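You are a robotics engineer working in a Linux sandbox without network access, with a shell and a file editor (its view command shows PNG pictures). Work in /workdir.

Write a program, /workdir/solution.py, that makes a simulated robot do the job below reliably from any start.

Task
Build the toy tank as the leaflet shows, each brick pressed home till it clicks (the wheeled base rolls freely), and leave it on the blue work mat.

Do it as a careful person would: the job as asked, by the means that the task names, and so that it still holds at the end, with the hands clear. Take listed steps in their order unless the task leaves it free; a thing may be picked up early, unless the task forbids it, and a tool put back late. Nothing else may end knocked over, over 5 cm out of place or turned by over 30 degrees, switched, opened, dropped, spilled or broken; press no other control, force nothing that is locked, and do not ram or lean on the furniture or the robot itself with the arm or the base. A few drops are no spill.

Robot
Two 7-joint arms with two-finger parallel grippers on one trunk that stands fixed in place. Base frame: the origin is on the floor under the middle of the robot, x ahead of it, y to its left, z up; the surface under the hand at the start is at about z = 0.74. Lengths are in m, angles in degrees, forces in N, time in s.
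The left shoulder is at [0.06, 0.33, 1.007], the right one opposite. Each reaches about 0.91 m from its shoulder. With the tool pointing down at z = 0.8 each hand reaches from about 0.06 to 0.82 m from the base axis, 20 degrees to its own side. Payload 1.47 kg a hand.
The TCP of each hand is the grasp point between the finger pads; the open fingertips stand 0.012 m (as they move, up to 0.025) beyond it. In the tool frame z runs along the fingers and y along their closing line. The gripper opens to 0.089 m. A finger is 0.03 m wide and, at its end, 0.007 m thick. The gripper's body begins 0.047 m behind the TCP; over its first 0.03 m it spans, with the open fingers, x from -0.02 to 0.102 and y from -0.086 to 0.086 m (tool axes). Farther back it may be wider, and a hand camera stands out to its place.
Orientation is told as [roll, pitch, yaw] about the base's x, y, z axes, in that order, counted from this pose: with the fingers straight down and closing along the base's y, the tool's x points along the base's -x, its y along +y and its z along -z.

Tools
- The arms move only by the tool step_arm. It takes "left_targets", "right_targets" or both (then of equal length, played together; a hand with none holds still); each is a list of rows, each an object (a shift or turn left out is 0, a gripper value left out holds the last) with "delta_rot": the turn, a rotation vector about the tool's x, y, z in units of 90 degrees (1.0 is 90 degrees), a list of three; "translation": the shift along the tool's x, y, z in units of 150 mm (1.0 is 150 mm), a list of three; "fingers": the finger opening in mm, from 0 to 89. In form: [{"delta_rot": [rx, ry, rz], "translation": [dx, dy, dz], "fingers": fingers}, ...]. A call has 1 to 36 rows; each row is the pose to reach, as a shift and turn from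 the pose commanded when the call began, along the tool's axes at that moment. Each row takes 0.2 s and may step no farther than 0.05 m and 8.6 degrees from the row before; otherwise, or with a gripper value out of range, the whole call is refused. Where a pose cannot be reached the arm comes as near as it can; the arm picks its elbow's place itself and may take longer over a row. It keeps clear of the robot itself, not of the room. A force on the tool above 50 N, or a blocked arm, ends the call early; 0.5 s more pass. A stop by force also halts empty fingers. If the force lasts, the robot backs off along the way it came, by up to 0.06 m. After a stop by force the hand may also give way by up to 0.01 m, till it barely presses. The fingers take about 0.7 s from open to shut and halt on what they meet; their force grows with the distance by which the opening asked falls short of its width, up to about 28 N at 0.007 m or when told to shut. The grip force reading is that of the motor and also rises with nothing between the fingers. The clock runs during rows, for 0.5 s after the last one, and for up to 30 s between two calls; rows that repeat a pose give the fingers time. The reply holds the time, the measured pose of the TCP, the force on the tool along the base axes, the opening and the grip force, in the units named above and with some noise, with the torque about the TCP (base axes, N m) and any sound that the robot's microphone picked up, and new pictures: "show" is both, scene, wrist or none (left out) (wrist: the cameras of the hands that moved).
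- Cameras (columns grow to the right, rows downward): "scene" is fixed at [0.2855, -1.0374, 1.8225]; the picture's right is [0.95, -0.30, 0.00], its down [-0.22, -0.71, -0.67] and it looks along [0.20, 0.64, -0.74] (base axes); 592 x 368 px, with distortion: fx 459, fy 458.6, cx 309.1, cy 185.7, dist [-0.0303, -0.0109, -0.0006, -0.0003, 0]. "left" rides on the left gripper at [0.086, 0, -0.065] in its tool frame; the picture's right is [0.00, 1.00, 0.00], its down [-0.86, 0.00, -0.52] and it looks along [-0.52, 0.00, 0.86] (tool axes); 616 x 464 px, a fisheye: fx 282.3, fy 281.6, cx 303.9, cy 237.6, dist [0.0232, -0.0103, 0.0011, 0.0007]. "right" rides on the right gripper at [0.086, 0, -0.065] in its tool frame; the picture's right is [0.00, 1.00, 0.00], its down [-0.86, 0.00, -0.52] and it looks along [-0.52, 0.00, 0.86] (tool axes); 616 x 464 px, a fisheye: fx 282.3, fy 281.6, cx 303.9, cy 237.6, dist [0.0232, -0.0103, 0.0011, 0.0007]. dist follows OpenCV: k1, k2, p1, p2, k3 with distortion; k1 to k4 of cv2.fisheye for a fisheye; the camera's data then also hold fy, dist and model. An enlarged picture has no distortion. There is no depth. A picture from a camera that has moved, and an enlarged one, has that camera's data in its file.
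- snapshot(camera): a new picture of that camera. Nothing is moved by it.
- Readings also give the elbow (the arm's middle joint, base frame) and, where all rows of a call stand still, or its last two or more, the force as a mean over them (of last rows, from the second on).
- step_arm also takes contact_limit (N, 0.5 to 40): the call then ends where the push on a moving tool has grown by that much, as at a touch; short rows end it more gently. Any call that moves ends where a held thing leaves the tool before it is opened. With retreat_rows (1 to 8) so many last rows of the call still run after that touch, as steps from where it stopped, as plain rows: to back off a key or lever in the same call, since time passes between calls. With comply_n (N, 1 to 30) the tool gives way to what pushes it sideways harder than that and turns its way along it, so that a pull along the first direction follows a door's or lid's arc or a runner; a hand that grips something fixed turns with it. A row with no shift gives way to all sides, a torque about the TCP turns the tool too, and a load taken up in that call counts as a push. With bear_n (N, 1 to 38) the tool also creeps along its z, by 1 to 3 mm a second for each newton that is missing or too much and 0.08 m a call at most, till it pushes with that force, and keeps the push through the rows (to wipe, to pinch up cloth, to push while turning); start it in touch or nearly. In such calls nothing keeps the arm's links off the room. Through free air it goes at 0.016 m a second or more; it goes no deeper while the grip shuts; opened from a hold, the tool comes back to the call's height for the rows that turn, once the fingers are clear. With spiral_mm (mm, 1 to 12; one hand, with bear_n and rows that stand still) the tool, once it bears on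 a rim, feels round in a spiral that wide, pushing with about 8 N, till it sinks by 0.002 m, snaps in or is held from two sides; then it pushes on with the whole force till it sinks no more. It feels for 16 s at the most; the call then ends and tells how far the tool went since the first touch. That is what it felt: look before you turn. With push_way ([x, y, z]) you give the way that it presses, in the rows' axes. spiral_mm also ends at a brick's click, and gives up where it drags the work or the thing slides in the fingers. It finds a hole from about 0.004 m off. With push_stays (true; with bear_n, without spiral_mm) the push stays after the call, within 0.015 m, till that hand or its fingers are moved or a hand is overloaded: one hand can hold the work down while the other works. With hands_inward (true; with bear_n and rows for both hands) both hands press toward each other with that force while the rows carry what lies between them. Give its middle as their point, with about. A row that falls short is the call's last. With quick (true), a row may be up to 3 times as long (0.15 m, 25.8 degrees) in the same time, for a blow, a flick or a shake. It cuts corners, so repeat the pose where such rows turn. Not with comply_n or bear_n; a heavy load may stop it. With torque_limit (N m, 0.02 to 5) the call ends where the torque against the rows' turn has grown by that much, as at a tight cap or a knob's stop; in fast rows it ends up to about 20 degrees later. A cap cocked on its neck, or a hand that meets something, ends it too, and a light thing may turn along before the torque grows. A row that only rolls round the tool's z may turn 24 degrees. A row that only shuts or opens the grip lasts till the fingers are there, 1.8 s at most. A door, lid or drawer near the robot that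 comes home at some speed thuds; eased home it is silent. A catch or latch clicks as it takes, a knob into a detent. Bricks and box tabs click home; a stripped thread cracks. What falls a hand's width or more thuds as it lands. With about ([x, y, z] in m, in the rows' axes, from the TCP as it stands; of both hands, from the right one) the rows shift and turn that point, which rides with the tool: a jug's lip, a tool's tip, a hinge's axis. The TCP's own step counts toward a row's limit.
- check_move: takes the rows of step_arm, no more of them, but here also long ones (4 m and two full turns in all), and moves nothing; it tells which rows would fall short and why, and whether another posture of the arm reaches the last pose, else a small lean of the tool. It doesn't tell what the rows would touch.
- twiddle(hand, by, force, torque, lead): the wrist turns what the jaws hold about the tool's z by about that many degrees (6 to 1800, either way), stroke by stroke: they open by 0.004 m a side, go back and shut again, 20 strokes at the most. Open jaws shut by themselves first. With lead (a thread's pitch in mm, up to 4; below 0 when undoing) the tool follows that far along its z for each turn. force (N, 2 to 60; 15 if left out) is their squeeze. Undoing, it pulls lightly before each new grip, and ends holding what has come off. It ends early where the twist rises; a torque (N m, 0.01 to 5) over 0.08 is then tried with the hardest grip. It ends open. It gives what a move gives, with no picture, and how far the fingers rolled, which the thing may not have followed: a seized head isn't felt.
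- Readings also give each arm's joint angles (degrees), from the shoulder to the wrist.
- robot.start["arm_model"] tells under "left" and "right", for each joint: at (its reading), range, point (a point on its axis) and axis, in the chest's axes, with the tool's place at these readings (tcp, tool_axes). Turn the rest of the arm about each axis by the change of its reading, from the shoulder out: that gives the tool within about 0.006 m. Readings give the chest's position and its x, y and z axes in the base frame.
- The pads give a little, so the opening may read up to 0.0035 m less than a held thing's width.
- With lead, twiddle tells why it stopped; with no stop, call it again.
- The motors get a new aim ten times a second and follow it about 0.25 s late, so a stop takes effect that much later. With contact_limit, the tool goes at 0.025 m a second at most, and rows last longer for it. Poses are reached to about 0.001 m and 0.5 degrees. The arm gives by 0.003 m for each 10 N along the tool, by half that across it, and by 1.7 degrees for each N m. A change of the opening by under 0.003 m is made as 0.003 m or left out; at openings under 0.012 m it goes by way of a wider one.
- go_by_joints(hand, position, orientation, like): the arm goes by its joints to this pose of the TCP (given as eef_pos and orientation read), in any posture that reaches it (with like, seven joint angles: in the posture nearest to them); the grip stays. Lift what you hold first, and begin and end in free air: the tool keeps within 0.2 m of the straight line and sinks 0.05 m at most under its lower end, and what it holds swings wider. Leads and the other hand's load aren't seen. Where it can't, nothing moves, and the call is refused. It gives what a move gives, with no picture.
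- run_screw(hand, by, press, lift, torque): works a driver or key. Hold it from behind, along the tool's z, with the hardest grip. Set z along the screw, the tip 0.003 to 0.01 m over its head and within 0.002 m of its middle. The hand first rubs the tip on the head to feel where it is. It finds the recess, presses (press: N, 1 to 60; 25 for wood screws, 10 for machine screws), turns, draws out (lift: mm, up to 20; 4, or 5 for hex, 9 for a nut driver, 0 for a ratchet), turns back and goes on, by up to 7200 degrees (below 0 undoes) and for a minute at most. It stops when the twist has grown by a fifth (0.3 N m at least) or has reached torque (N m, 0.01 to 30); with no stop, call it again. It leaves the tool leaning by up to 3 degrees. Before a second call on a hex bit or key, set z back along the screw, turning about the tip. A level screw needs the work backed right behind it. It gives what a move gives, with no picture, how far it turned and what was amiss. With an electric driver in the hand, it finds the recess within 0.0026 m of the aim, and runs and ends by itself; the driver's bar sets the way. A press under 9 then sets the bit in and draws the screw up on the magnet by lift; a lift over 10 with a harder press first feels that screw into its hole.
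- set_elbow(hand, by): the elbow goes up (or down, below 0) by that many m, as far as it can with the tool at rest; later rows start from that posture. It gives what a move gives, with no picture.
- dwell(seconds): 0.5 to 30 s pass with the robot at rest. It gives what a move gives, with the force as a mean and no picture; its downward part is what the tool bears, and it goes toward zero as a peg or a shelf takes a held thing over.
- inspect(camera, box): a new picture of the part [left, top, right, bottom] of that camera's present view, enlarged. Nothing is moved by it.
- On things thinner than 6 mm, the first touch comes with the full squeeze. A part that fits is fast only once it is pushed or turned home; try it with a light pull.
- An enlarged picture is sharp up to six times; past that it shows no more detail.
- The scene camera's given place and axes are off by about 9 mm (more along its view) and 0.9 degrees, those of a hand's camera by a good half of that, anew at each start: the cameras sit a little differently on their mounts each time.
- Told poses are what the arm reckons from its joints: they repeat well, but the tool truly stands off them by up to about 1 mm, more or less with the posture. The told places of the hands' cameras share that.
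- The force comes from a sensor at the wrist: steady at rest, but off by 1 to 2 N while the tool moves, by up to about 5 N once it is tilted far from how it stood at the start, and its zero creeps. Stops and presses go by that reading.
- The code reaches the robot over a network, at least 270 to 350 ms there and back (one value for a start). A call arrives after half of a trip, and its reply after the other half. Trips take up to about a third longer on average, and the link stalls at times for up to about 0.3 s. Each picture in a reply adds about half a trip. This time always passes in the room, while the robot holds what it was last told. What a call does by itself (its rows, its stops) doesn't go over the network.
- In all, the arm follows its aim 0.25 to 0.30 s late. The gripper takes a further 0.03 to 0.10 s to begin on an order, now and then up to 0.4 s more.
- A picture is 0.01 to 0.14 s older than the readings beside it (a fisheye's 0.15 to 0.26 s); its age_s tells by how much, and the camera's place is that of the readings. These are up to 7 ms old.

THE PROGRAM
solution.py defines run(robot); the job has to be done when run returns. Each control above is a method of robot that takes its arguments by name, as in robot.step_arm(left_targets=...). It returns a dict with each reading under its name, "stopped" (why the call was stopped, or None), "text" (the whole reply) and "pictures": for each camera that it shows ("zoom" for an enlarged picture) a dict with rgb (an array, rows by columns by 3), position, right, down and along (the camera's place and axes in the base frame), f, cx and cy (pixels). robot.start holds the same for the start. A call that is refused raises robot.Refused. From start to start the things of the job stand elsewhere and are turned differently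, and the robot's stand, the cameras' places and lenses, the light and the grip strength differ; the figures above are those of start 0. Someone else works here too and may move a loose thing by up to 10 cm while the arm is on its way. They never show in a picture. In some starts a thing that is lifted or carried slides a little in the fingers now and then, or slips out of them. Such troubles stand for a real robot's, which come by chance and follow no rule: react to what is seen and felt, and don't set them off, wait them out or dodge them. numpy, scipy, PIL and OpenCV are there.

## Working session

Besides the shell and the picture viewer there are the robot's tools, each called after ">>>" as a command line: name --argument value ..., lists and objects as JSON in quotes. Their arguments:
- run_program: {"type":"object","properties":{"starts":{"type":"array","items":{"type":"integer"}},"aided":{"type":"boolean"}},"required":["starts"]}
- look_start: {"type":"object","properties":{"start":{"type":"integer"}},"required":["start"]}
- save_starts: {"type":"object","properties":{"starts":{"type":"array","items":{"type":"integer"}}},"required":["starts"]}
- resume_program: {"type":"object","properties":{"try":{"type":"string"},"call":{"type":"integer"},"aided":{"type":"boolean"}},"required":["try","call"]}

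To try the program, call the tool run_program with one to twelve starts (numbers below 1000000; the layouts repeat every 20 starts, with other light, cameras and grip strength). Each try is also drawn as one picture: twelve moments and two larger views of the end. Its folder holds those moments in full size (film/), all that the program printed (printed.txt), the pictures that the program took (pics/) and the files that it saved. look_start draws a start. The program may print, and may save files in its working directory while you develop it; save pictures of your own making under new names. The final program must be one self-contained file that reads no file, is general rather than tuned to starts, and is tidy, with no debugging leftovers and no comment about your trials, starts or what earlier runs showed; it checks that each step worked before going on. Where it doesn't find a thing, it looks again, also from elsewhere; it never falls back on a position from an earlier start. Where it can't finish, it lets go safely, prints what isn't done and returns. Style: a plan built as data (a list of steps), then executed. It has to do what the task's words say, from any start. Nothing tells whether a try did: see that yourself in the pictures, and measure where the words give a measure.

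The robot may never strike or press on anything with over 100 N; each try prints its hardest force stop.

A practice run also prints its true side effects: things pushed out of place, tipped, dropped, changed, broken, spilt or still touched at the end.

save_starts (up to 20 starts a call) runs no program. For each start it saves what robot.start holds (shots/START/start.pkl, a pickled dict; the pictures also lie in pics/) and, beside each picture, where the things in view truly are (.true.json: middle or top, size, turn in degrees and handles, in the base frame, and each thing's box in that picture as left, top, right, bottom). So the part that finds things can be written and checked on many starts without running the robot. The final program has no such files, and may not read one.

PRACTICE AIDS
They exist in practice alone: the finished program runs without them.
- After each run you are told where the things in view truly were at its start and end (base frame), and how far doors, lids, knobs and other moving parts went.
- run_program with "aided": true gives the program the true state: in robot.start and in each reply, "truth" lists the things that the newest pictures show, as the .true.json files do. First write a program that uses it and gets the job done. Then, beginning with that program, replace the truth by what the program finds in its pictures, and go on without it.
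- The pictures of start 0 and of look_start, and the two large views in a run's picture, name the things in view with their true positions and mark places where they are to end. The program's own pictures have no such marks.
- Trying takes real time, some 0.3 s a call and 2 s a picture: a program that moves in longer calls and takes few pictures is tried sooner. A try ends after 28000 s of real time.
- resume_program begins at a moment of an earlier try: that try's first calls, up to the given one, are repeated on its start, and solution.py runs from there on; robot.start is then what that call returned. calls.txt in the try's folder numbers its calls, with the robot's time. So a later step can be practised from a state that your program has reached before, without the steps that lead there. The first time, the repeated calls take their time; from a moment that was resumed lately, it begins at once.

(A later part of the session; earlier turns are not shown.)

```bash
cd /workdir && ls && wc -l src/*.py dev/*.py && cat src/10_geometry.py src/20_plan.py
```

```text
dev
pics
runs
shots
solution.py
src
start0
  239 src/10_geometry.py
   83 src/20_plan.py
  236 src/30_vision.py
   62 src/35_identify.py
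  265 src/40_arm.py
  116 src/50_table.py
  140 src/60_setup.py
   52 dev/arm.py
   35 dev/base.py
   12 dev/build.py
   36 dev/debug.py
  195 dev/geo.py
   12 dev/mont.py
   16 dev/t_survey.py
 1499 total
"""Build the toy tank of the leaflet on the blue mat.

The hand cameras find the parts by fitting brick models to enlarged pictures. The left arm brings
far parts to the right arm, which works through PLAN: it lines each part up by sight, feels it onto
its studs and presses until it clicks. Lengths are in mm, angles in degrees, forces in N.
"""
from dataclasses import dataclass

import cv2
import numpy as np
from numpy.linalg import inv, norm
from scipy.optimize import least_squares
from scipy.spatial import ConvexHull, cKDTree
from scipy.spatial.transform import Rotation

# ------------------------------------------------------------------------------------------ poses


def frame(xyz=(0, 0, 0), yaw=0.0, pitch=0.0, roll=0.0):
    pose = np.eye(4)
    pose[:3, :3] = Rotation.from_euler('xyz', [roll, pitch, yaw], degrees=True).as_matrix()
    pose[:3, 3] = xyz
    return pose


def nudge(six):
    """The pose given by a shift and a rotation vector."""
    pose = np.eye(4)
    pose[:3, :3] = Rotation.from_rotvec(np.array(six[3:], float), degrees=True).as_matrix()
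    pose[:3, 3] = six[:3]
    return pose


def params(pose):
    return np.r_[pose[:3, 3], Rotation.from_matrix(pose[:3, :3]).as_rotvec(degrees=True)]


def apply(pose, points):
    return np.asarray(points, float) @ pose[:3, :3].T + pose[:3, 3]


def shifted(pose, shift):
    pose = pose.copy()
    pose[:len(shift), 3] += shift
    return pose


def raised(pose, height):
    return shifted(pose, (0, 0, height))


def yaw_of(pose):
    return np.degrees(np.arctan2(pose[1, 0] - pose[0, 1], pose[0, 0] + pose[1, 1]))


def tilt_of(pose):
    return np.degrees(np.arccos(np.clip(pose[2, 2], -1, 1)))


def levelled(pose):
    return frame(pose[:3, 3], yaw_of(pose))


def wrap(angle, period=360):
    return (angle + period / 2) % period - period / 2


def grid(xs, ys):
    """All points (x, y, 0), by rows of equal x."""
    return np.stack(np.meshgrid(xs, ys, [0.0], indexing='ij'), -1)[:, :, 0]


# ----------------------------------------------------------------------------------------- shapes

PITCH, LEVEL, PLAY = 16.0, 6.4, 0.2
STUD_HEIGHT, STUD_RADIUS, STUD_BORE = 4.25, 4.7, 2.9
DECK_HEIGHT = 32.0
CLEAR_EDGE, SHADED_EDGE = 1.0, 0.3


class Shape:
    """A solid made of prisms and cylinders, with points along its edges for fitting to pictures."""

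    def __init__(self):
        self.hulls = []
        self.pieces = []
        self.corners = np.zeros((0, 3))
        self.cylinders = np.zeros((0, 5))
        self.points = np.zeros((0, 3))
        self.tangents = np.zeros((0, 3))
        self.weights = np.zeros(0)

    def _edge(self, points, tangents, weight):
        self.points = np.vstack([self.points, points])
        self.tangents = np.vstack([self.tangents, tangents])
        self.weights = np.r_[self.weights, np.broadcast_to(weight, len(points))]

    def _line(self, a, b):
        a, b = np.array(a, float), np.array(b, float)
        length = norm(b - a)
        count = max(1, int(length / 1.5))
        along = (1 + (np.arange(count) + 0.5) / count * (length - 2)) / length
        self._edge(a + along[:, None] * (b - a), np.tile((b - a) / length, (count, 1)),
                   SHADED_EDGE if a[2] == b[2] == 0 else CLEAR_EDGE)

    def _circle(self, x, y, z, radius, weight):
        turn = np.linspace(0, 2 * np.pi, int(radius * 2.1) * 2, endpoint=False)
        cos, sin = np.cos(turn), np.sin(turn)
        points = np.c_[x + radius * cos, y + radius * sin, z + 0 * turn]
        self._edge(points, np.c_[-sin, cos, 0 * turn], weight)
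        return points

    def prism(self, outline, y0, y1, edges=True):
        corners = np.array([(x, y, z) for x, z in outline for y in (y0, y1)], float)
        self.pieces.append(corners)
        self.corners = np.vstack([self.corners, corners])
        self.hulls.append(np.unique(ConvexHull(corners).equations.round(6), axis=0))
        if edges:
            for (x, z), (x_next, z_next) in zip(outline, outline[1:] + outline[:1]):
                self._line((x, y0, z), (x, y1, z))
                self._line((x, y0, z), (x_next, y0, z_next))
                self._line((x, y1, z), (x_next, y1, z_next))
        return self

    def box(self, x0, x1, y0, y1, z0, z1, edges=True):
        return self.prism([(x0, z0), (x1, z0), (x1, z1), (x0, z1)], y0, y1, edges)

    def cylinder(self, x, y, z, radius, height):
        self.cylinders = np.vstack([self.cylinders, [x, y, z, radius, height]])
        self.pieces.append(np.vstack([self._circle(x, y, z, radius, SHADED_EDGE),
                                      self._circle(x, y, z + height, radius, CLEAR_EDGE)]))
        return self

    def studs(self, columns, rows, z, x0=0.0):
        for x, y, _ in grid(range(columns), range(rows)).reshape(-1, 3):
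            x, y = x0 + (x - (columns - 1) / 2) * PITCH, (y - (rows - 1) / 2) * PITCH
            self.cylinder(x, y, z, STUD_RADIUS, STUD_HEIGHT)
            self._circle(x, y, z + STUD_HEIGHT, STUD_BORE, CLEAR_EDGE)
        return self

    def joined(self, other, pose):
        """This solid together with another, which stands upright at the given pose."""
        both = Shape()
        both.hulls = self.hulls + [hull @ inv(pose) for hull in other.hulls]
        both.pieces = self.pieces + [apply(pose, piece) for piece in other.pieces]
        both.corners = np.vstack([self.corners, apply(pose, other.corners)])
        both.cylinders = np.vstack([self.cylinders, np.c_[apply(pose, other.cylinders[:, :3]),
                                                          other.cylinders[:, 3:]]])
        both._edge(self.points, self.tangents, self.weights)
        both._edge(apply(pose, other.points), other.tangents @ pose[:3, :3].T, other.weights)
        return both

    def outline(self):
        """Points that stand for the solid when clearances are worked out."""
        return np.vstack([self.points[::2], self.corners])

    def hides(self, points, eye):
        """Which of the points this solid hides from the eye."""
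        rays = eye - points
        reach = norm(rays, axis=1)
        rays /= reach[:, None]
        hidden = np.zeros(len(points), bool)
        with np.errstate(all='ignore'):
            for hull in self.hulls:
                rate = rays @ hull[:, :3].T + 1e-9
                cross = -(points @ hull[:, :3].T + hull[:, 3] + 0.02) / rate
                enter = np.where(rate < 0, cross, 0).max(1, initial=0)
                leave = np.minimum(np.where(rate > 0, cross, np.inf).min(1), reach)
                hidden |= leave - enter > 0.25
            left = np.flatnonzero(~hidden)
            if len(self.cylinders):
                x, y, z, radius, height = self.cylinders.T.astype(np.float32)
                (px, py, pz), (rx, ry, rz) = (v[left].T[..., None].astype(np.float32) for v in (points, rays))
                a = rx ** 2 + ry ** 2 + 1e-9
                b = (px - x) * rx + (py - y) * ry
                root = np.sqrt(b * b - a * ((px - x) ** 2 + (py - y) ** 2 - (radius - 0.02) ** 2))
                foot, top = (z + 0.02 - pz) / rz, (z + height - 0.02 - pz) / rz
                enter = np.maximum(np.maximum((-b - root) / a, np.minimum(foot, top)), 0)
                leave = np.minimum((root - b) / a, np.maximum(foot, top))
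                hidden[left] = (leave - enter > 0.25).any(1)
        return hidden

    def seen_from(self, eye):
        """The edge points in sight, the cylinders' flanks among them, with tangents and weights."""
        points = [self.points]
        for x, y, z, radius, height in self.cylinders:
            away = np.hypot(eye[0] - x, eye[1] - y)
            if away > 2 * radius:
                turns = np.arctan2(eye[1] - y, eye[0] - x) + np.array([-1, 1]) * np.arccos(radius / away)
                points.append([(x + radius * np.cos(turn), y + radius * np.sin(turn), z + up)
                               for turn in turns for up in np.arange(1.3, height - 1, 1.5)])
        points = np.vstack(points)
        flanks = len(points) - len(self.points)
        tangents = np.vstack([self.tangents, np.tile((0, 0, 1.0), (flanks, 1))])
        weights = np.r_[self.weights, np.full(flanks, CLEAR_EDGE)]
        seen = ~self.hides(points, eye)
        return points[seen], tangents[seen], weights[seen]


def half(studs):
    return studs * PITCH / 2 - PLAY


def brick(columns, rows, levels):
    a, b = half(columns), half(rows)
    return Shape().box(-a, a, -b, b, 0, levels * LEVEL).studs(columns, rows, levels * LEVEL)


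def round_brick(columns, rows, levels):
    return Shape().cylinder(0, 0, 0, half(columns), levels * LEVEL).studs(columns, rows, levels * LEVEL)


def sloped_brick(columns, rows, levels):
    a, b, top = half(columns), half(rows), levels * LEVEL
    return Shape().prism([(-a, 0), (a, 0), (a, 4.0), (0, top), (-a, top)], -b, b).studs(1, rows, top, -PITCH / 2)


def wheeled_base(columns, rows, levels):
    a, b, top = half(columns), half(rows), levels * LEVEL
    shape = Shape().box(-a, a, -b, b, top - 9.6, top).studs(columns, rows, top)
    for x in (-48, 0, 48):
        tyre = [(x + 14 * np.cos(turn), 14 + 14 * np.sin(turn)) for turn in np.arange(16) * np.pi / 8]
        shape.prism(tyre, -45, -33, edges=False).prism(tyre, 33, 45, edges=False)
    return shape


class Kind:
    """A kind of part. Its x runs along the tank, and its origin is the middle of its underside."""

    def __init__(self, name, colour, form, columns, rows, levels):
        self.name, self.colour, self.model = name, colour, (form, columns, rows, levels)
        self.shape = form(columns, rows, levels)
        self.half = np.array([half(columns), half(rows)])
        self.height = levels * LEVEL
        self.round = form is round_brick
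        self.peg = columns == rows == 1
        self.period = 360 if form is sloped_brick else 90 if self.round else 180
        a, b = self.half * (0.7 if self.round else 1) - 1.5
        self.footprint = grid(np.linspace(-a, a, columns + 1), np.linspace(-b, b, rows + 1)).reshape(-1, 3)


# ------------------------------------------------------------------------------------------- plan

BASE = Kind('wheeled base', 'dark', wheeled_base, 8, 4, 5)
BLACK_PLATE = Kind('black 2x6 plate', 'dark', brick, 2, 6, 1)
GREEN_BRICK = Kind('green 2x6 brick', 'green', brick, 6, 2, 3)
GREEN_SLOPE = Kind('green slope', 'green', sloped_brick, 2, 4, 3)
YELLOW_PEG = Kind('yellow round brick', 'yellow', round_brick, 1, 1, 3)
GREY_PEG = Kind('grey round brick', 'grey', round_brick, 1, 1, 3)
BLACK_PEG = Kind('black round brick', 'dark', round_brick, 1, 1, 3)
BEIGE_PLATE = Kind('beige 2x4 plate', 'beige', brick, 2, 4, 1)
LIME_SLOPE = Kind('light green slope', 'lime', sloped_brick, 2, 4, 3)
LIME_BRICK = Kind('light green 2x4 brick', 'lime', brick, 2, 4, 3)
BARREL = Kind('dark grey 1x8 brick', 'dark', brick, 8, 1, 3)
BROWN_DRUM = Kind('brown round brick', 'brown', round_brick, 2, 2, 3)
LIME_BAR = Kind('light green 1x3 brick', 'lime', brick, 3, 1, 3)
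GREEN_PLATE = Kind('green 2x3 plate', 'green', brick, 3, 2, 1)
BEIGE_DISC = Kind('beige round plate', 'beige', round_brick, 2, 2, 1)


@dataclass(frozen=True)
class Step:
    panel: int                  # the leaflet's picture
    kind: Kind
    at: tuple                   # the part's middle, in studs from the tank's rear right corner
    level: int                  # plate heights over the deck
    across: str                 # the tank's axis along which the fingers close
    offset: float = 0.0         # the fingers' middle from the part's, along the other axis
    tips: float = 6.0           # the fingertips' height over the part's underside
    floor: float = STUD_HEIGHT  # the height of what stands under the fingertips, from the same level
    side: tuple = (0, 0)        # the free side to come from, where the part goes against another
    rests: float = STUD_HEIGHT  # the height at which the part rests while it is not lined up

    @property
    def slot(self):
        """The part's pose in the tank's frame."""
        return frame(((self.at[0] - 4) * PITCH, (self.at[1] - 3) * PITCH, DECK_HEIGHT + self.level * LEVEL))


PLAN = [
    Step(2, BLACK_PLATE, (4, 3), 0, 'x', tips=3.0),
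    Step(2, BLACK_PLATE, (1, 3), 0, 'x', tips=3.0),
    Step(2, BLACK_PLATE, (7, 3), 0, 'x', tips=3.0),
    Step(3, GREEN_BRICK, (3, 1), 1, 'y', offset=-6),
    Step(3, GREEN_BRICK, (3, 5), 1, 'y', offset=-6),
    Step(4, GREEN_SLOPE, (7, 3), 1, 'y', offset=2.5, side=(1, 0)),
    Step(4, YELLOW_PEG, (7.5, 0.5), 1, 'x', offset=-10, side=(0, -1)),
    Step(4, YELLOW_PEG, (7.5, 5.5), 1, 'x', offset=10, side=(0, 1)),
    Step(5, GREY_PEG, (6.5, 2.5), 4, 'x'),
    Step(5, BEIGE_PLATE, (1, 3), 4, 'x', tips=1.5, floor=0),
    Step(6, LIME_SLOPE, (5, 3), 4, 'y', offset=-4, side=(-1, 0)),
    Step(6, LIME_BRICK, (3, 3), 4, 'y', side=(-1, 0), rests=LEVEL),
    Step(7, BROWN_DRUM, (1, 3), 5, 'y', offset=-3, side=(-1, 0)),
    Step(7, BARREL, (6, 2.5), 7, 'y', offset=-28, side=(1, 0)),
    Step(8, BLACK_PEG, (2.5, 1.5), 7, 'x', offset=-10, side=(0, -1)),
    Step(8, LIME_BAR, (3.5, 3.5), 7, 'x', offset=10, tips=12.0, floor=LEVEL + STUD_HEIGHT, side=(0, 1)),
    Step(9, GREEN_PLATE, (3.5, 3), 10, 'y', offset=7, tips=1.5, floor=0),
    Step(9, BLACK_PEG, (2.5, 1.5), 10, 'x', offset=-10, side=(0, -1)),
    Step(10, BEIGE_DISC, (4, 3), 11, 'y', offset=3, tips=1.5, floor=0),
]
KINDS = list(dict.fromkeys([BASE] + [step.kind for step in PLAN]))


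class Trouble(Exception):
    """A step didn't work; it is tried again after a fresh look."""


@dataclass(eq=False)
class Thing:
    kind: Kind
    pose: np.ndarray
    shape: Shape = None

    def __post_init__(self):
        self.shape = self.shape or self.kind.shape

    @property
    def xy(self):
        return self.pose[:2, 3]

    def outline(self):
        return apply(self.pose, self.shape.outline())
```

```bash
cd /workdir && cat src/30_vision.py src/35_identify.py
```

```text
# ----------------------------------------------------------------------------------------- vision

ON_TABLE = (9, 9, 0.5, 0.3, 0.3, 5)
FIT_RANGES = (2, 1.2, 0.7, 0.5)
GOOD_FIT = 0.6


def disc(size):
    return cv2.getStructuringElement(cv2.MORPH_ELLIPSE, (size, size))


def sample(image, pixels, method=cv2.INTER_LINEAR):
    pixels = pixels.astype(np.float32)
    return cv2.remap(image, pixels[..., 0], pixels[..., 1], method)


def gradients(rgb, blur):
    image = cv2.GaussianBlur(np.log(rgb.astype(np.float32) + 18), (0, 0), blur)
    return cv2.Sobel(image, cv2.CV_32F, 1, 0) / 8, cv2.Sobel(image, cv2.CV_32F, 0, 1) / 8


class Closeup:
    """An enlarged picture of a hand camera. Blockers are (pose, shape) pairs that may hide edges."""

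    def __init__(self, picture, hand, camera, fingers):
        self.rgb, self.focal = picture['rgb'], picture['f']
        self.centre = np.array([picture['cx'], picture['cy']])
        self.hand, self.camera, self.fingers = hand, camera, fingers
        self.smooth = cv2.GaussianBlur(self.rgb.astype(np.float32), (0, 0), 1.0)
        self.tensor = None

    def pixels(self, points):
        """Projects points given in the camera's frame."""
        return self.centre + self.focal * points[..., :2] / points[..., 2:]

    def project(self, pose, points):
        return self.pixels(apply(inv(self.camera) @ pose, points))

    def scale(self, pose):
        """Pixels per mm at this place."""
        return self.focal / apply(inv(self.camera), pose[:3, 3])[2]

    def edges(self, pose, shape, blockers=()):
        """The edge points in sight, with their pixels, normals and weights."""
        eye = self.camera[:3, 3]
        points, tangents, weights = shape.seen_from(apply(inv(pose), eye))
        pixels = self.project(pose, points)
        along = self.project(pose, points + 0.1 * tangents) - pixels
        length = norm(along, axis=1)
        seen = (pixels > 6).all(1) & (pixels < np.array(self.rgb.shape[1::-1]) - 7).all(1) & (length > 1e-3)
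        for place, blocker in [(self.hand, self.fingers), *blockers]:
            seen[seen] = ~blocker.hides(apply(inv(place) @ pose, points[seen]), apply(inv(place), eye))
        normals = np.c_[-along[seen, 1], along[seen, 0]] / length[seen, None]
        return points[seen], pixels[seen], normals, weights[seen]

    def match(self, pixels, normals, reach):
        """How far along its normal each point's nearest clear edge lies, and how sure that is."""
        steps = np.arange(-reach - 2, reach + 3)
        line = pixels[:, None] + steps[None, :, None] * normals[:, None]
        across = np.c_[normals[:, 1], -normals[:, 0]][:, None]
        profile = np.mean([sample(self.smooth, line + side * across) for side in (-1.5, 0, 1.5)], 0)
        slope = norm(profile[:, 2:] - profile[:, :-2], axis=2) / 2
        inner, steps = slope[:, 1:-1], steps[2:-2]
        peaks = (inner >= slope[:, :-2]) & (inner > slope[:, 2:])
        merit = peaks * np.sqrt(inner) * np.exp(-0.5 * (steps / (0.7 * reach)) ** 2)
        rows, best = np.arange(len(pixels)), merit.argmax(1)
        before, peak, after = (slope[rows, best + i] for i in range(3))
        offsets = steps[best] + np.clip((before - after) / np.minimum(2 * (before - 2 * peak + after), -1e-6), -1, 1)
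        sure = np.clip((peak - 0.8) / (1.5 + 0.03 * profile.mean((1, 2))), 0, 1)
        return offsets, sure * peaks.any(1)

    def support(self, pose, shape, shifts, blockers=()):
        """How well the picture bears out the shape at each shift (0 to 1), and how much of it shows."""
        if self.tensor is None:
            scale = self.scale(pose)
            gx, gy = (g * scale for g in gradients(self.rgb, max(1.0, 0.45 * scale)))
            self.tensor = np.dstack([(gx * gx).sum(2), 2 * (gx * gy).sum(2), (gy * gy).sum(2)])
        points, _, normals, weights = self.edges(pose, shape, blockers)
        if len(points) < 10:
            return np.zeros(len(shifts)), 0.0
        some = np.random.RandomState(0).permutation(len(points))[:300]
        near = apply(inv(self.camera) @ pose, points[some]).astype(np.float32)
        moves = (shifts @ self.camera[:3, :3]).astype(np.float32)
        nx, ny = normals[some].T.astype(np.float32)
        tensor = sample(self.tensor, self.pixels(near[None] + moves[:, None]), cv2.INTER_NEAREST)
        edge = np.sqrt(np.maximum((tensor * np.c_[nx * nx, nx * ny, ny * ny]).sum(2), 0))
        return (edge / (edge + 0.3)) @ weights[some] / weights[some].sum(), weights.sum()

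    def search(self, poses, shape, shifts, blockers=()):
        """The best of these poses and shifts."""
        scores = np.array([self.support(pose, shape, shifts, blockers)[0] for pose in poses])
        pose, shift = np.unravel_index(scores.argmax(), scores.shape)
        return shifted(poses[pose], shifts[shift])

    def refine(self, pose, shape, prior=ON_TABLE, blockers=()):
        """The pose nearby that fits best, and the share of its edges that were found."""
        camera = self.camera
        change, share = adjust([(self, shape, blockers, lambda x: (camera, pose @ nudge(x)))], prior)
        return pose @ nudge(change), share

    def locate(self, pose, shape, span, turns=(0,), prior=ON_TABLE, blockers=()):
        """Fits a shape that lies within span of the pose, turned by about one of the turns."""
        steps = np.arange(-span, span + 0.01, 1.0)
        poses = [pose @ frame(yaw=turn) for turn in turns]
        pose = self.search(poses, shape, grid(steps, steps).reshape(-1, 3), blockers)
        return self.refine(pose, shape, prior, blockers)

    def silhouette(self, pose, shape):
        mask = np.zeros(self.rgb.shape[:2], np.uint8)
        for piece in shape.pieces:
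            cv2.fillConvexPoly(mask, cv2.convexHull(self.project(pose, piece).round().astype(np.int32)), 1)
        return mask

    def headings(self, middle, radius):
        """The two directions on the table, modulo a right angle, that most edges follow."""
        steps = np.arange(-radius, radius, 0.4)
        pixels = self.project(frame(middle), grid(steps, steps))
        inside = cv2.erode(sample(np.ones(self.rgb.shape[:2], np.uint8), pixels), disc(13))
        gy, gx = gradients(sample(self.rgb, pixels), 1.5)
        doubled = (gx * gx - gy * gy).sum(2) + 2j * (gx * gy).sum(2)
        strength = np.abs(doubled) ** 0.5 * inside
        votes = np.bincount((np.degrees(np.angle(doubled)) / 2).round().astype(int).ravel() % 90,
                            (strength ** 2 / (strength ** 2 + 0.05 ** 2)).ravel(), 90)
        votes = sum(np.roll(votes, i) * (3 - abs(i)) for i in range(-2, 3))
        first = votes.argmax()
        return first, np.where(np.abs(wrap(np.arange(90) - first, 90)) > 5, votes, 0).argmax()


def adjust(sights, prior, ranges=FIT_RANGES):
    """Fits unknowns x, 0 within about prior, to the edges in some close-ups.

    Each sight is (close-up, shape, blockers, x -> (camera's pose, shape's pose)).
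    Returns x and the share of the edges that were found where they belong.
    """
    prior = np.array(prior, float)
    x = np.zeros(len(prior))
    for reach in ranges:
        matches, sure, spread, total = [], [], [], 0.0
        for view, shape, blockers, poses in sights:
            view.camera, pose = poses(x)
            points, pixels, normals, weights = view.edges(pose, shape, blockers)
            if len(points) < 10:
                return x, 0.0
            steps = max(2, round(reach * view.scale(pose)))
            offsets, found = view.match(pixels, normals, steps)
            matches.append((view, poses, points, normals, (pixels * normals).sum(1) + offsets))
            sure.append(found * weights)
            spread.append(np.full(len(points), max(0.8, 0.35 * steps)))
            total += weights.sum()
        sure, spread = np.concatenate(sure), np.concatenate(spread)
        misses = edge_misses(matches, x)
        slopes = np.stack([(edge_misses(matches, x + 0.01 * unit) - misses) / 0.01 for unit in np.eye(len(x))], 1)
        step = np.zeros(len(x))
        for _ in range(6):
            trust = 0.1 * sure / (1 + ((misses + slopes @ step) / spread) ** 2) ** 2
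            step = -np.linalg.solve(slopes.T @ (trust[:, None] * slopes) + np.diag(prior ** -2),
                                    slopes.T @ (trust * misses) + x / prior ** 2)
        x = x + step
    return x, sure[np.abs(edge_misses(matches, x)) < 1.5].sum() / total


def edge_misses(matches, x):
    misses = []
    for view, poses, points, normals, targets in matches:
        camera, pose = poses(x)
        misses.append((view.pixels(apply(inv(camera) @ pose, points)) * normals).sum(1) - targets)
    return np.concatenate(misses)


def fisheye(lens, points):
    """Pixels of a hand camera's plain picture for points in its frame."""
    off_axis = np.hypot(points[..., 0], points[..., 1]) + 1e-9
    angle = np.arctan2(off_axis, points[..., 2])
    angle = angle * (1 + sum(k * angle ** (2 * i + 2) for i, k in enumerate(lens['dist'])))
    return (lens['cx'], lens['cy']) + (lens['f'], lens['fy']) * points[..., :2] * (angle / off_axis)[..., None]


class Overview:
    """A hand camera's plain picture as a map of the table: what is bare top, mat, or something else."""

    CELL = 1.5

    def __init__(self, picture, camera, table_height):
        rgb = picture['rgb']
        self.eye = camera[:3, 3]
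        steps = np.arange(-480, 480, self.CELL)
        self.points = grid(steps, steps) + (*self.eye[:2], table_height)
        pixels = fisheye(picture, apply(inv(camera), self.points))
        in_front = (norm(pixels - (picture['cx'], picture['cy']), axis=2) < 0.98 * picture['f']) & (pixels[..., 1] > 2)
        self.seen = in_front & (pixels[..., 1] < picture['cy'] + 0.2 * picture['f'])
        gx, gy = gradients(rgb, 1.0)
        rough = np.sqrt((gx * gx + gy * gy).mean(2))
        limit = max(0.014, 3.5 * np.median(sample(rough, pixels)[self.seen]))
        smooth = cv2.morphologyEx((rough < limit).astype(np.uint8), cv2.MORPH_OPEN, disc(3))
        smooth = sample(smooth, pixels, cv2.INTER_NEAREST) * self.seen
        _, labels, stats, _ = cv2.connectedComponentsWithStats(smooth, connectivity=4)
        self.colours = sample(rgb, pixels).astype(float) + 1
        self.mat, self.top, self.white = np.zeros_like(self.seen), np.zeros_like(self.seen), None
        near = norm(self.points[..., :2] - self.eye[:2], axis=2) < 260
        regions = [labels == i for i in np.flatnonzero(stats[:, 4] * self.CELL ** 2 > 2000) if i]
        regions = [(region, np.median(self.colours[region], 0)) for region in regions]
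        for region, colour in sorted(regions, key=lambda item: -(item[0] & near).sum() * item[1].mean()):
            if colour[2] > 1.45 * colour[0]:
                self.mat |= region
            elif self.white is None:
                self.top, self.white = region, colour
            elif self.joins_top(region, colour):
                self.top |= region

    def joins_top(self, region, colour):
        """Whether this smooth region is more of the table's top, cut off by the mat or by parts."""
        ratio = np.log(colour / self.white)
        return np.ptp(ratio) < 0.12 and ratio.mean() > -0.45 and (region & self.hull()).sum() > 0.3 * region.sum()

    def hull(self):
        mask = (self.top | self.mat).astype(np.uint8)
        if mask.any():
            cv2.fillConvexPoly(mask, cv2.convexHull(cv2.findNonZero(mask)), 1)
        return mask > 0

    def cells(self, points):
        return ((points[..., 1::-1] - self.points[0, 0, 1::-1]) / self.CELL)

    def covered(self):
        """Where something stands on the table or beyond it; thin lines don't count."""
        return cv2.morphologyEx((~self.top & ~self.mat).astype(np.uint8), cv2.MORPH_OPEN, disc(9)) > 0

    def shadow(self, points):
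        """The map cells that a convex solid through these points hides."""
        drop = (self.eye[2] - self.points[0, 0, 2]) / np.maximum(self.eye[2] - points[:, 2:], 20)
        mask = np.zeros(self.seen.shape, np.uint8)
        cells = self.cells(self.eye + (points - self.eye) * drop)
        cv2.fillConvexPoly(mask, cv2.convexHull(cells.round().astype(np.int32)), 1)
        return mask


# ------------------------------------------------------------------------------------ recognition


def colour_of(view, pose, shape, white, blockers=()):
    """A part's hue (two numbers) and darkness, measured against the table's top."""
    mask = view.silhouette(pose, shape)
    for place, blocker in [(view.hand, view.fingers), *blockers]:
        if blocker is not view.fingers:
            mask[view.silhouette(place, blocker) > 0] = 0
    pixels = view.smooth[cv2.erode(mask, disc(2 * int(view.scale(pose)) + 1)) > 0]
    if len(pixels) < 30:
        return None
    light = (pixels / white) ** 2.2 * (0.68, 0.58, 0.38)
    return light


def tell_colour(light):  # DBG<
    r, g, b = light.mean(0)
    dark = np.percentile(light.mean(1), 25)
    a, y = r - g, (r + g) / 2 - b
    if a < -0.02:
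        return ('green', 'lime')
    return ('yellow', 'beige', 'brown', 'dark', 'grey')  # DBG>


def identify(view, overview, blob, covered, ground, known, loose_height=False):
    """The biggest part that explains some of a blob of the overview, or None."""
    centres = overview.points[blob]
    middle = np.r_[centres[:, :2].mean(0), ground(centres.mean(0))]
    shifts = (centres - middle) * (1, 1, 0)
    headings = view.headings(middle, norm(shifts, axis=1).max() + 8)
    room = cv2.dilate(covered.astype(np.uint8), disc(5))
    blockers = [(thing.pose, thing.shape) for thing in known if norm(thing.xy - middle[:2]) < 170]
    guesses = []
    for kind in sorted({kind.model: kind for kind in KINDS}.values(), key=lambda kind: -len(kind.shape.points)):
        if guesses and 0.3 * len(kind.shape.points) < 0.6 * max(guess[0] for guess in guesses):
            break
        turns = [0] if kind.peg else range(0, 90, 10) if kind.round else np.add.outer(headings, range(0, kind.period, 90)).ravel()
        for turn in turns:
            pose = frame(middle, turn)
            fits = sample(room, overview.cells(apply(pose, kind.footprint) + shifts[:, None]), cv2.INTER_NEAREST).all(1)
            if fits.any():
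                scores, shown = view.support(pose, kind.shape, shifts[fits], blockers)
                guesses.append(((scores.max() - 0.2) * shown, scores.max(), kind, shifted(pose, shifts[fits][scores.argmax()])))
    best, tried = None, []
    for merit, score, kind, pose in sorted(guesses, key=lambda guess: -guess[0]):
        if kind in tried:
            continue
        tried.append(kind)
        pose[2, 3] = ground(pose[:2, 3])
        pose, share = view.refine(pose, kind.shape, (9, 9, 8 if loose_height else 0.8, 0.7, 0.7, 5), blockers)
        shown = view.edges(pose, kind.shape, blockers)[3].sum()
        light = colour_of(view, pose, kind.shape, overview.white, blockers)
        dbg_guess(kind, pose, merit, score, share, shown, light)  # DBG
        kinds = [other for other in KINDS if other.model == kind.model and light is not None and other.colour in tell_colour(light)]
        if kinds and share > GOOD_FIT and (best is None or (share - 0.45) * shown > best[0]):
            best = (share - 0.45) * shown, Thing(kinds[0], pose)
        if len(tried) == 4:
            break
```

```bash
cd /workdir && cat src/40_arm.py
```

```text
# ------------------------------------------------------------------------------------------- arms

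# Hand frame: at the TCP, z from the fingertips to the wrist, y along the closing line, x away from the camera.
HAND_TO_TOOL = np.diag([-1.0, 1, -1, 1])
CAMERA = frame((-86, 0, 65), yaw=90, roll=148.96)
WIDEST = 89.0
TWIST_MARGIN = 12.0


def finger_depth(opening):
    """How far the fingertips stand beyond the TCP."""
    return float(np.interp(opening, [0, 16, 32, 48, 64, 70, 89], [24.1, 25, 24.7, 23, 20, 18.4, 12.2]))


def hand_boxes(opening):
    """The hand as columns (x0, x1, y0, y1, foot) that reach upward: six for the fingers, then the body."""
    tip, inner, span = -finger_depth(opening), opening / 2, max(opening / 2 + 42, 62)
    boxes = []
    for wide, y0, y1, foot in ((15.5, 0, 7, 0), (9.5, 0, 13.5, 11), (17, -2, 22, 38)):
        boxes += [(-wide, wide, inner + y0, inner + y1, tip + foot), (-wide, wide, -inner - y1, -inner - y0, tip + foot)]
    return np.array(boxes + [(-20, 20, -span, span, 32), (-104, 0, -30, 30, 45),
                             (-45, 45, -span, span, 70), (-75, 75, -75, 75, 130)])


def clearance(hand, opening, points):
    """The least gap between the hand and the points; the body is given more room than the fingers."""
    points = points[norm(points[:, :2] - hand[:2, 3], axis=1) < 260]
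    x, y, z = apply(inv(hand), points).T[..., None]
    x0, x1, y0, y1, foot = hand_boxes(opening).T
    gaps = np.max([x0 - x, x - x1, y0 - y, y - y1, foot - z], 0) - np.where(foot > 30, 6, 0)
    return gaps.min(initial=50.0)


def line(start, goal, step):
    change = params(inv(start) @ goal)
    count = int(max(1, np.ceil(norm(change[:3]) / step), np.ceil(norm(change[3:]) / 8)))
    return [start @ nudge(change * (i + 1) / count) for i in range(count)]


class Link:
    """The robot, with its newest readings."""

    def __init__(self, robot):
        self.robot, self.reply = robot, robot.start

    def call(self, control, **arguments):
        try:
            reply = getattr(self.robot, control)(**arguments)
        except self.robot.Refused as refusal:
            raise Trouble(f'{control} was refused: {refusal}') from refusal
        if 'left_eef_pos' in reply:
            self.reply = reply
        return reply


class Arm:
    def __init__(self, link, side):
        self.link, self.side = link, side
        start = link.robot.start
        model = start['arm_model'][side]
        joints = np.array(model['point']) * 1000
        self.shoulder = np.array(start['chest position']) * 1000 + joints[1] @ np.array(start['chest axes'])
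        self.upper, self.fore = norm(joints[3] - joints[1]), norm(joints[5] - joints[3])
        to_wrist = joints[5] - np.array(model['tcp']) * 1000
        self.wrist_up = abs(to_wrist @ model['axis'][6])
        self.wrist_back = np.sqrt(to_wrist @ to_wrist - self.wrist_up ** 2)
        self.roll_sign = np.sign(model['axis'][6][2])
        self.lens = link.call('snapshot', camera=side)['pictures'][side]
        self.mount = CAMERA
        self.calibrated = False
        self.aim = self.pose
        self.load = None
        self.clicks = 0

    @property
    def pose(self):
        roll, pitch, yaw = self.link.reply[self.side + '_orientation']
        return frame(np.array(self.link.reply[self.side + '_eef_pos']) * 1000, yaw, pitch, roll)

    @property
    def opening(self):
        return self.link.reply[self.side + '_width'] * 1000

    @property
    def force(self):
        return np.array(self.link.reply[self.side + '_contact_force'])

    def azimuth(self, xy):
        return np.degrees(np.arctan2(xy[1] - self.shoulder[1], xy[0] - self.shoulder[0]))

    def distance(self, xy):
        return norm(np.asarray(xy)[..., :2] - self.shoulder[:2], axis=-1)

    def posture(self, hand):
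        """The wrist's centre, and the hand's twist on the forearm (0 to 360), with the elbow up."""
        axis = hand[:3, 2]
        forearm = hand[:3, 3] - self.shoulder
        for _ in range(3):
            outward = forearm - (forearm @ axis) * axis
            outward /= norm(outward)
            wrist = hand[:3, 3] + self.wrist_up * axis - self.wrist_back * outward
            span = wrist - self.shoulder
            stretch = norm(span)
            bend = np.arccos(np.clip((self.fore ** 2 + stretch ** 2 - self.upper ** 2) / (2 * self.fore * stretch), -1, 1))
            slope = np.arcsin(span[2] / stretch) - bend
            forearm = np.r_[np.cos(slope) * span[:2] / norm(span[:2]), np.sin(slope)]
        return wrist, np.degrees(np.arctan2(-outward @ hand[:3, 1], outward @ hand[:3, 0])) % 360

    def stretch(self, hand):
        return norm(self.posture(hand)[0] - self.shoulder)

    def reaches(self, hand):
        wrist, twist = self.posture(hand)
        return 115 < norm(wrist - self.shoulder) < self.upper + self.fore - 20 and abs(twist - 180) < 180 - TWIST_MARGIN

    def play(self, poses, fingers=None, **options):
        """Runs through the poses, a row each. Returns why it was stopped, or None."""
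        while poses:
            turns = [norm(params(inv(self.aim) @ pose)[3:]) for pose in poses[:36]]
            count = next((i for i, turn in enumerate(turns) if turn > 165), len(turns))
            rows = []
            for pose in poses[:count]:
                change = params(HAND_TO_TOOL @ inv(self.aim) @ pose @ HAND_TO_TOOL)
                rows.append({'translation': (change[:3] / 150).tolist(), 'delta_rot': (change[3:] / 90).tolist()})
                if fingers is not None:
                    rows[-1]['fingers'] = float(np.clip(fingers, 0, WIDEST))
            reply = self.link.call('step_arm', **{self.side + '_targets': rows}, **options)
            self.clicks += sum(row.count('click') for row in reply['text'].splitlines() if row.startswith('heard'))
            dbg_reply(self, reply)  # DBG
            if reply['stopped']:
                self.aim = self.pose
                return reply['stopped']
            self.aim, poses = poses[count - 1], poses[count:]
        return None

    def follow(self, poses, fingers=None, **options):
        """Goes through free air, and makes sure of arriving."""
        goal = poses[-1]
        for _ in range(2):
            stopped = self.play(poses + [goal] * 2, fingers, **options)
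            if stopped:
                raise Trouble(f'the {self.side} hand was stopped: {stopped}')
            miss = params(inv(goal) @ self.pose)
            if norm(miss[:3]) < 2.5 and norm(miss[3:]) < 1.5:
                return
            self.aim = self.pose
            if norm(miss[:3]) > 25:
                break
            poses = line(self.aim, goal, 10)
        raise Trouble(f'the {self.side} hand fell short')

    def move(self, *goals, step=20, fingers=None, **options):
        poses = [self.aim]
        for goal in goals:
            poses += line(poses[-1], goal, step)
        self.follow(poses[1:], fingers, **options)

    def grip(self, opening):
        self.play([self.aim] * 3, opening)

    def routes(self, goal):
        """Level ways to the goal that never wind the wrist past its ends, as (x, y, yaw, leans) rows."""
        start, end = self.aim[:2, 3], goal[:2, 3]
        joint = 180 + self.roll_sign * self.link.reply[self.side + '_joint angles'][6]
        twists = [near + wrap(yaw_of(pose) - self.azimuth(pose[:2, 3]) - near)
                  for pose, near in ((self.aim, joint), (goal, self.posture(goal)[1]))]
        leans = [params(inv(levelled(pose)) @ pose)[3:5] for pose in (self.aim, goal)]
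        middle = (start + end) / 2
        inward = np.array([max(middle[0] - 110, self.shoulder[0] + 270), middle[1]])
        inside = np.array([min(middle[0], self.shoulder[0] + 360), 0.45 * middle[1]])
        share = np.linspace(0, 1, 401)
        for via, turning in ((middle, (0, 1)), (middle, (0, 0.1)), (middle, (0.9, 1)), (middle, (0.45, 0.55)),
                             (inward, (0.45, 0.55)), (inside, (0.45, 0.55))):
            x, y = (np.interp(share, (0, 0.5, 1), (start[i], via[i], end[i])) for i in (0, 1))
            path = np.c_[x, y, self.azimuth((x, y)) + np.interp(share, turning, twists),
                         np.outer(1 - share, leans[0]) + np.outer(share, leans[1])]
            steps = np.diff(path, axis=0)
            rows = np.r_[0, np.cumsum(np.maximum(norm(steps[:, :2], axis=1) / 40, norm(steps[:, 2:], axis=1) / 8)) + share[1:] / 100]
            stations = np.linspace(0, rows[-1], int(rows[-1]) + 2)
            yield [frame((x, y, 0), yaw) @ nudge((0, 0, 0, roll, pitch, 0))
                   for x, y, yaw, roll, pitch in np.transpose([np.interp(stations, rows, column) for column in path.T])]

    def height_over(self, route, points, opening):
        """The lowest height of the TCP at which hand and load pass well over the points."""
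        boxes = hand_boxes(opening)
        solids = [grid(box[:2], box[2:4]).reshape(-1, 3)[None] + [[(0, 0, box[4])], [(0, 0, box[4] + 40)]] for box in boxes]
        solids = [solid.reshape(-1, 3) for solid in solids]
        if self.load:
            solids.append(self.load.outline())
        height = 0.0
        for hand in route:
            level = levelled(hand)
            near = apply(inv(level), points[norm(points[:, :2] - hand[:2, 3], axis=1) < 230])
            for solid in solids:
                solid = apply(inv(level) @ hand, solid)
                low, high = solid.min(0), solid.max(0)
                under = ((near[:, :2] > low[:2] - 14) & (near[:, :2] < high[:2] + 14)).all(1)
                height = max(height, near[under, 2].max(initial=0) + 10 - low[2])
        return height

    def travel(self, goal, points, fingers=None):
        """Goes up, across as low as the points allow, and down to the goal."""
        opening = max(self.opening, fingers or 0)
        start, lowest = self.aim, min(self.aim[2, 3], goal[2, 3])
        best = None
        for route in self.routes(goal):
            height = max(self.height_over(route[1:-1], points, opening), start[2, 3], goal[2, 3])
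            cost = height + 0.6 * len(route)
            if height < lowest + 400 and all(self.stretch(raised(pose, height)) < self.upper + self.fore - 4 for pose in route):
                if best is None or cost < best[0]:
                    best = cost, [raised(pose, height) for pose in route]
                if height < max(start[2, 3], goal[2, 3]) + 15:
                    break
        if best is None:
            raise Trouble(f'no free way for the {self.side} hand')
        route = best[1]
        rise = line(start, route[0], 25) + route[:1] if route[0][2, 3] > start[2, 3] + 1 else []
        fall = route[-1:] + line(route[-1], goal, 25) if route[-1][2, 3] > goal[2, 3] + 1 else []
        self.follow(rise + route[1:] + fall, fingers)

    def settle(self, goal, point):
        """Puts a point of the hand over its goal more finely than a step of the big joints, by the wrist."""
        aim = self.pose
        for _ in range(4):
            miss = apply(goal, point) - apply(self.pose, point)
            turn = wrap(yaw_of(goal) - yaw_of(self.pose))
            if norm(miss[:2]) < 0.17 and abs(turn) < 0.15:
                break
            wrist = frame(self.posture(aim)[0])
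            lean = np.degrees(np.r_[miss[1], -miss[0]] / (wrist[2, 3] - apply(aim, point)[2]))
            aim = wrist @ nudge((0, 0, 0, *np.clip(lean, -0.4, 0.4), 0)) @ inv(wrist) @ aim @ frame(yaw=turn)
            if self.play([aim] * 2):
                raise Trouble('the hand was stopped while lining up')

    def touch(self, depth, limit=4.0):
        """Goes down slowly until the hand meets something. Tells whether it did."""
        start = self.aim
        met = self.play(line(start, raised(start, -depth), 1.5), contact_limit=limit)
        if met and 'force on the tool changed' not in met:
            raise Trouble(f'the {self.side} hand was stopped: {met}')
        self.aim = raised(start, self.aim[2, 3] - start[2, 3])
        return bool(met)

    def closeup(self, point, radius):
        """An enlarged picture of what lies within this radius of the point."""
        hand = self.pose
        seen = apply(inv(hand @ self.mount), point)
        column, row = fisheye(self.lens, seen)
        size = max(self.lens['f'] * np.arctan(radius / norm(seen)), 30)
        rows, columns = self.lens['rgb'].shape[:2]
        box = [int(np.clip(value, 0, end)) for value, end in
               ((column - size, columns - 20), (row - size, rows - 20), (column + size, columns), (row + size, rows))]
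        picture = self.link.call('inspect', camera=self.side, box=box)['pictures']['zoom']
        fingers = Shape()
        for x0, x1, y0, y1, foot in hand_boxes(self.opening)[:6]:
            fingers.box(x0 - 0.7, x1 + 0.7, y0 - 0.5, y1 + 0.7, foot - 0.7, 60, edges=False)
        dbg_picture(self, 'zoom', picture, hand, point, radius)  # DBG
        return Closeup(picture, hand, hand @ self.mount, fingers)

    def overview(self, table_height):
        picture = self.link.call('snapshot', camera=self.side)['pictures'][self.side]
        dbg_picture(self, 'wide', picture, self.pose, table_height, 0)  # DBG
        return Overview(picture, self.pose @ self.mount, table_height)
```

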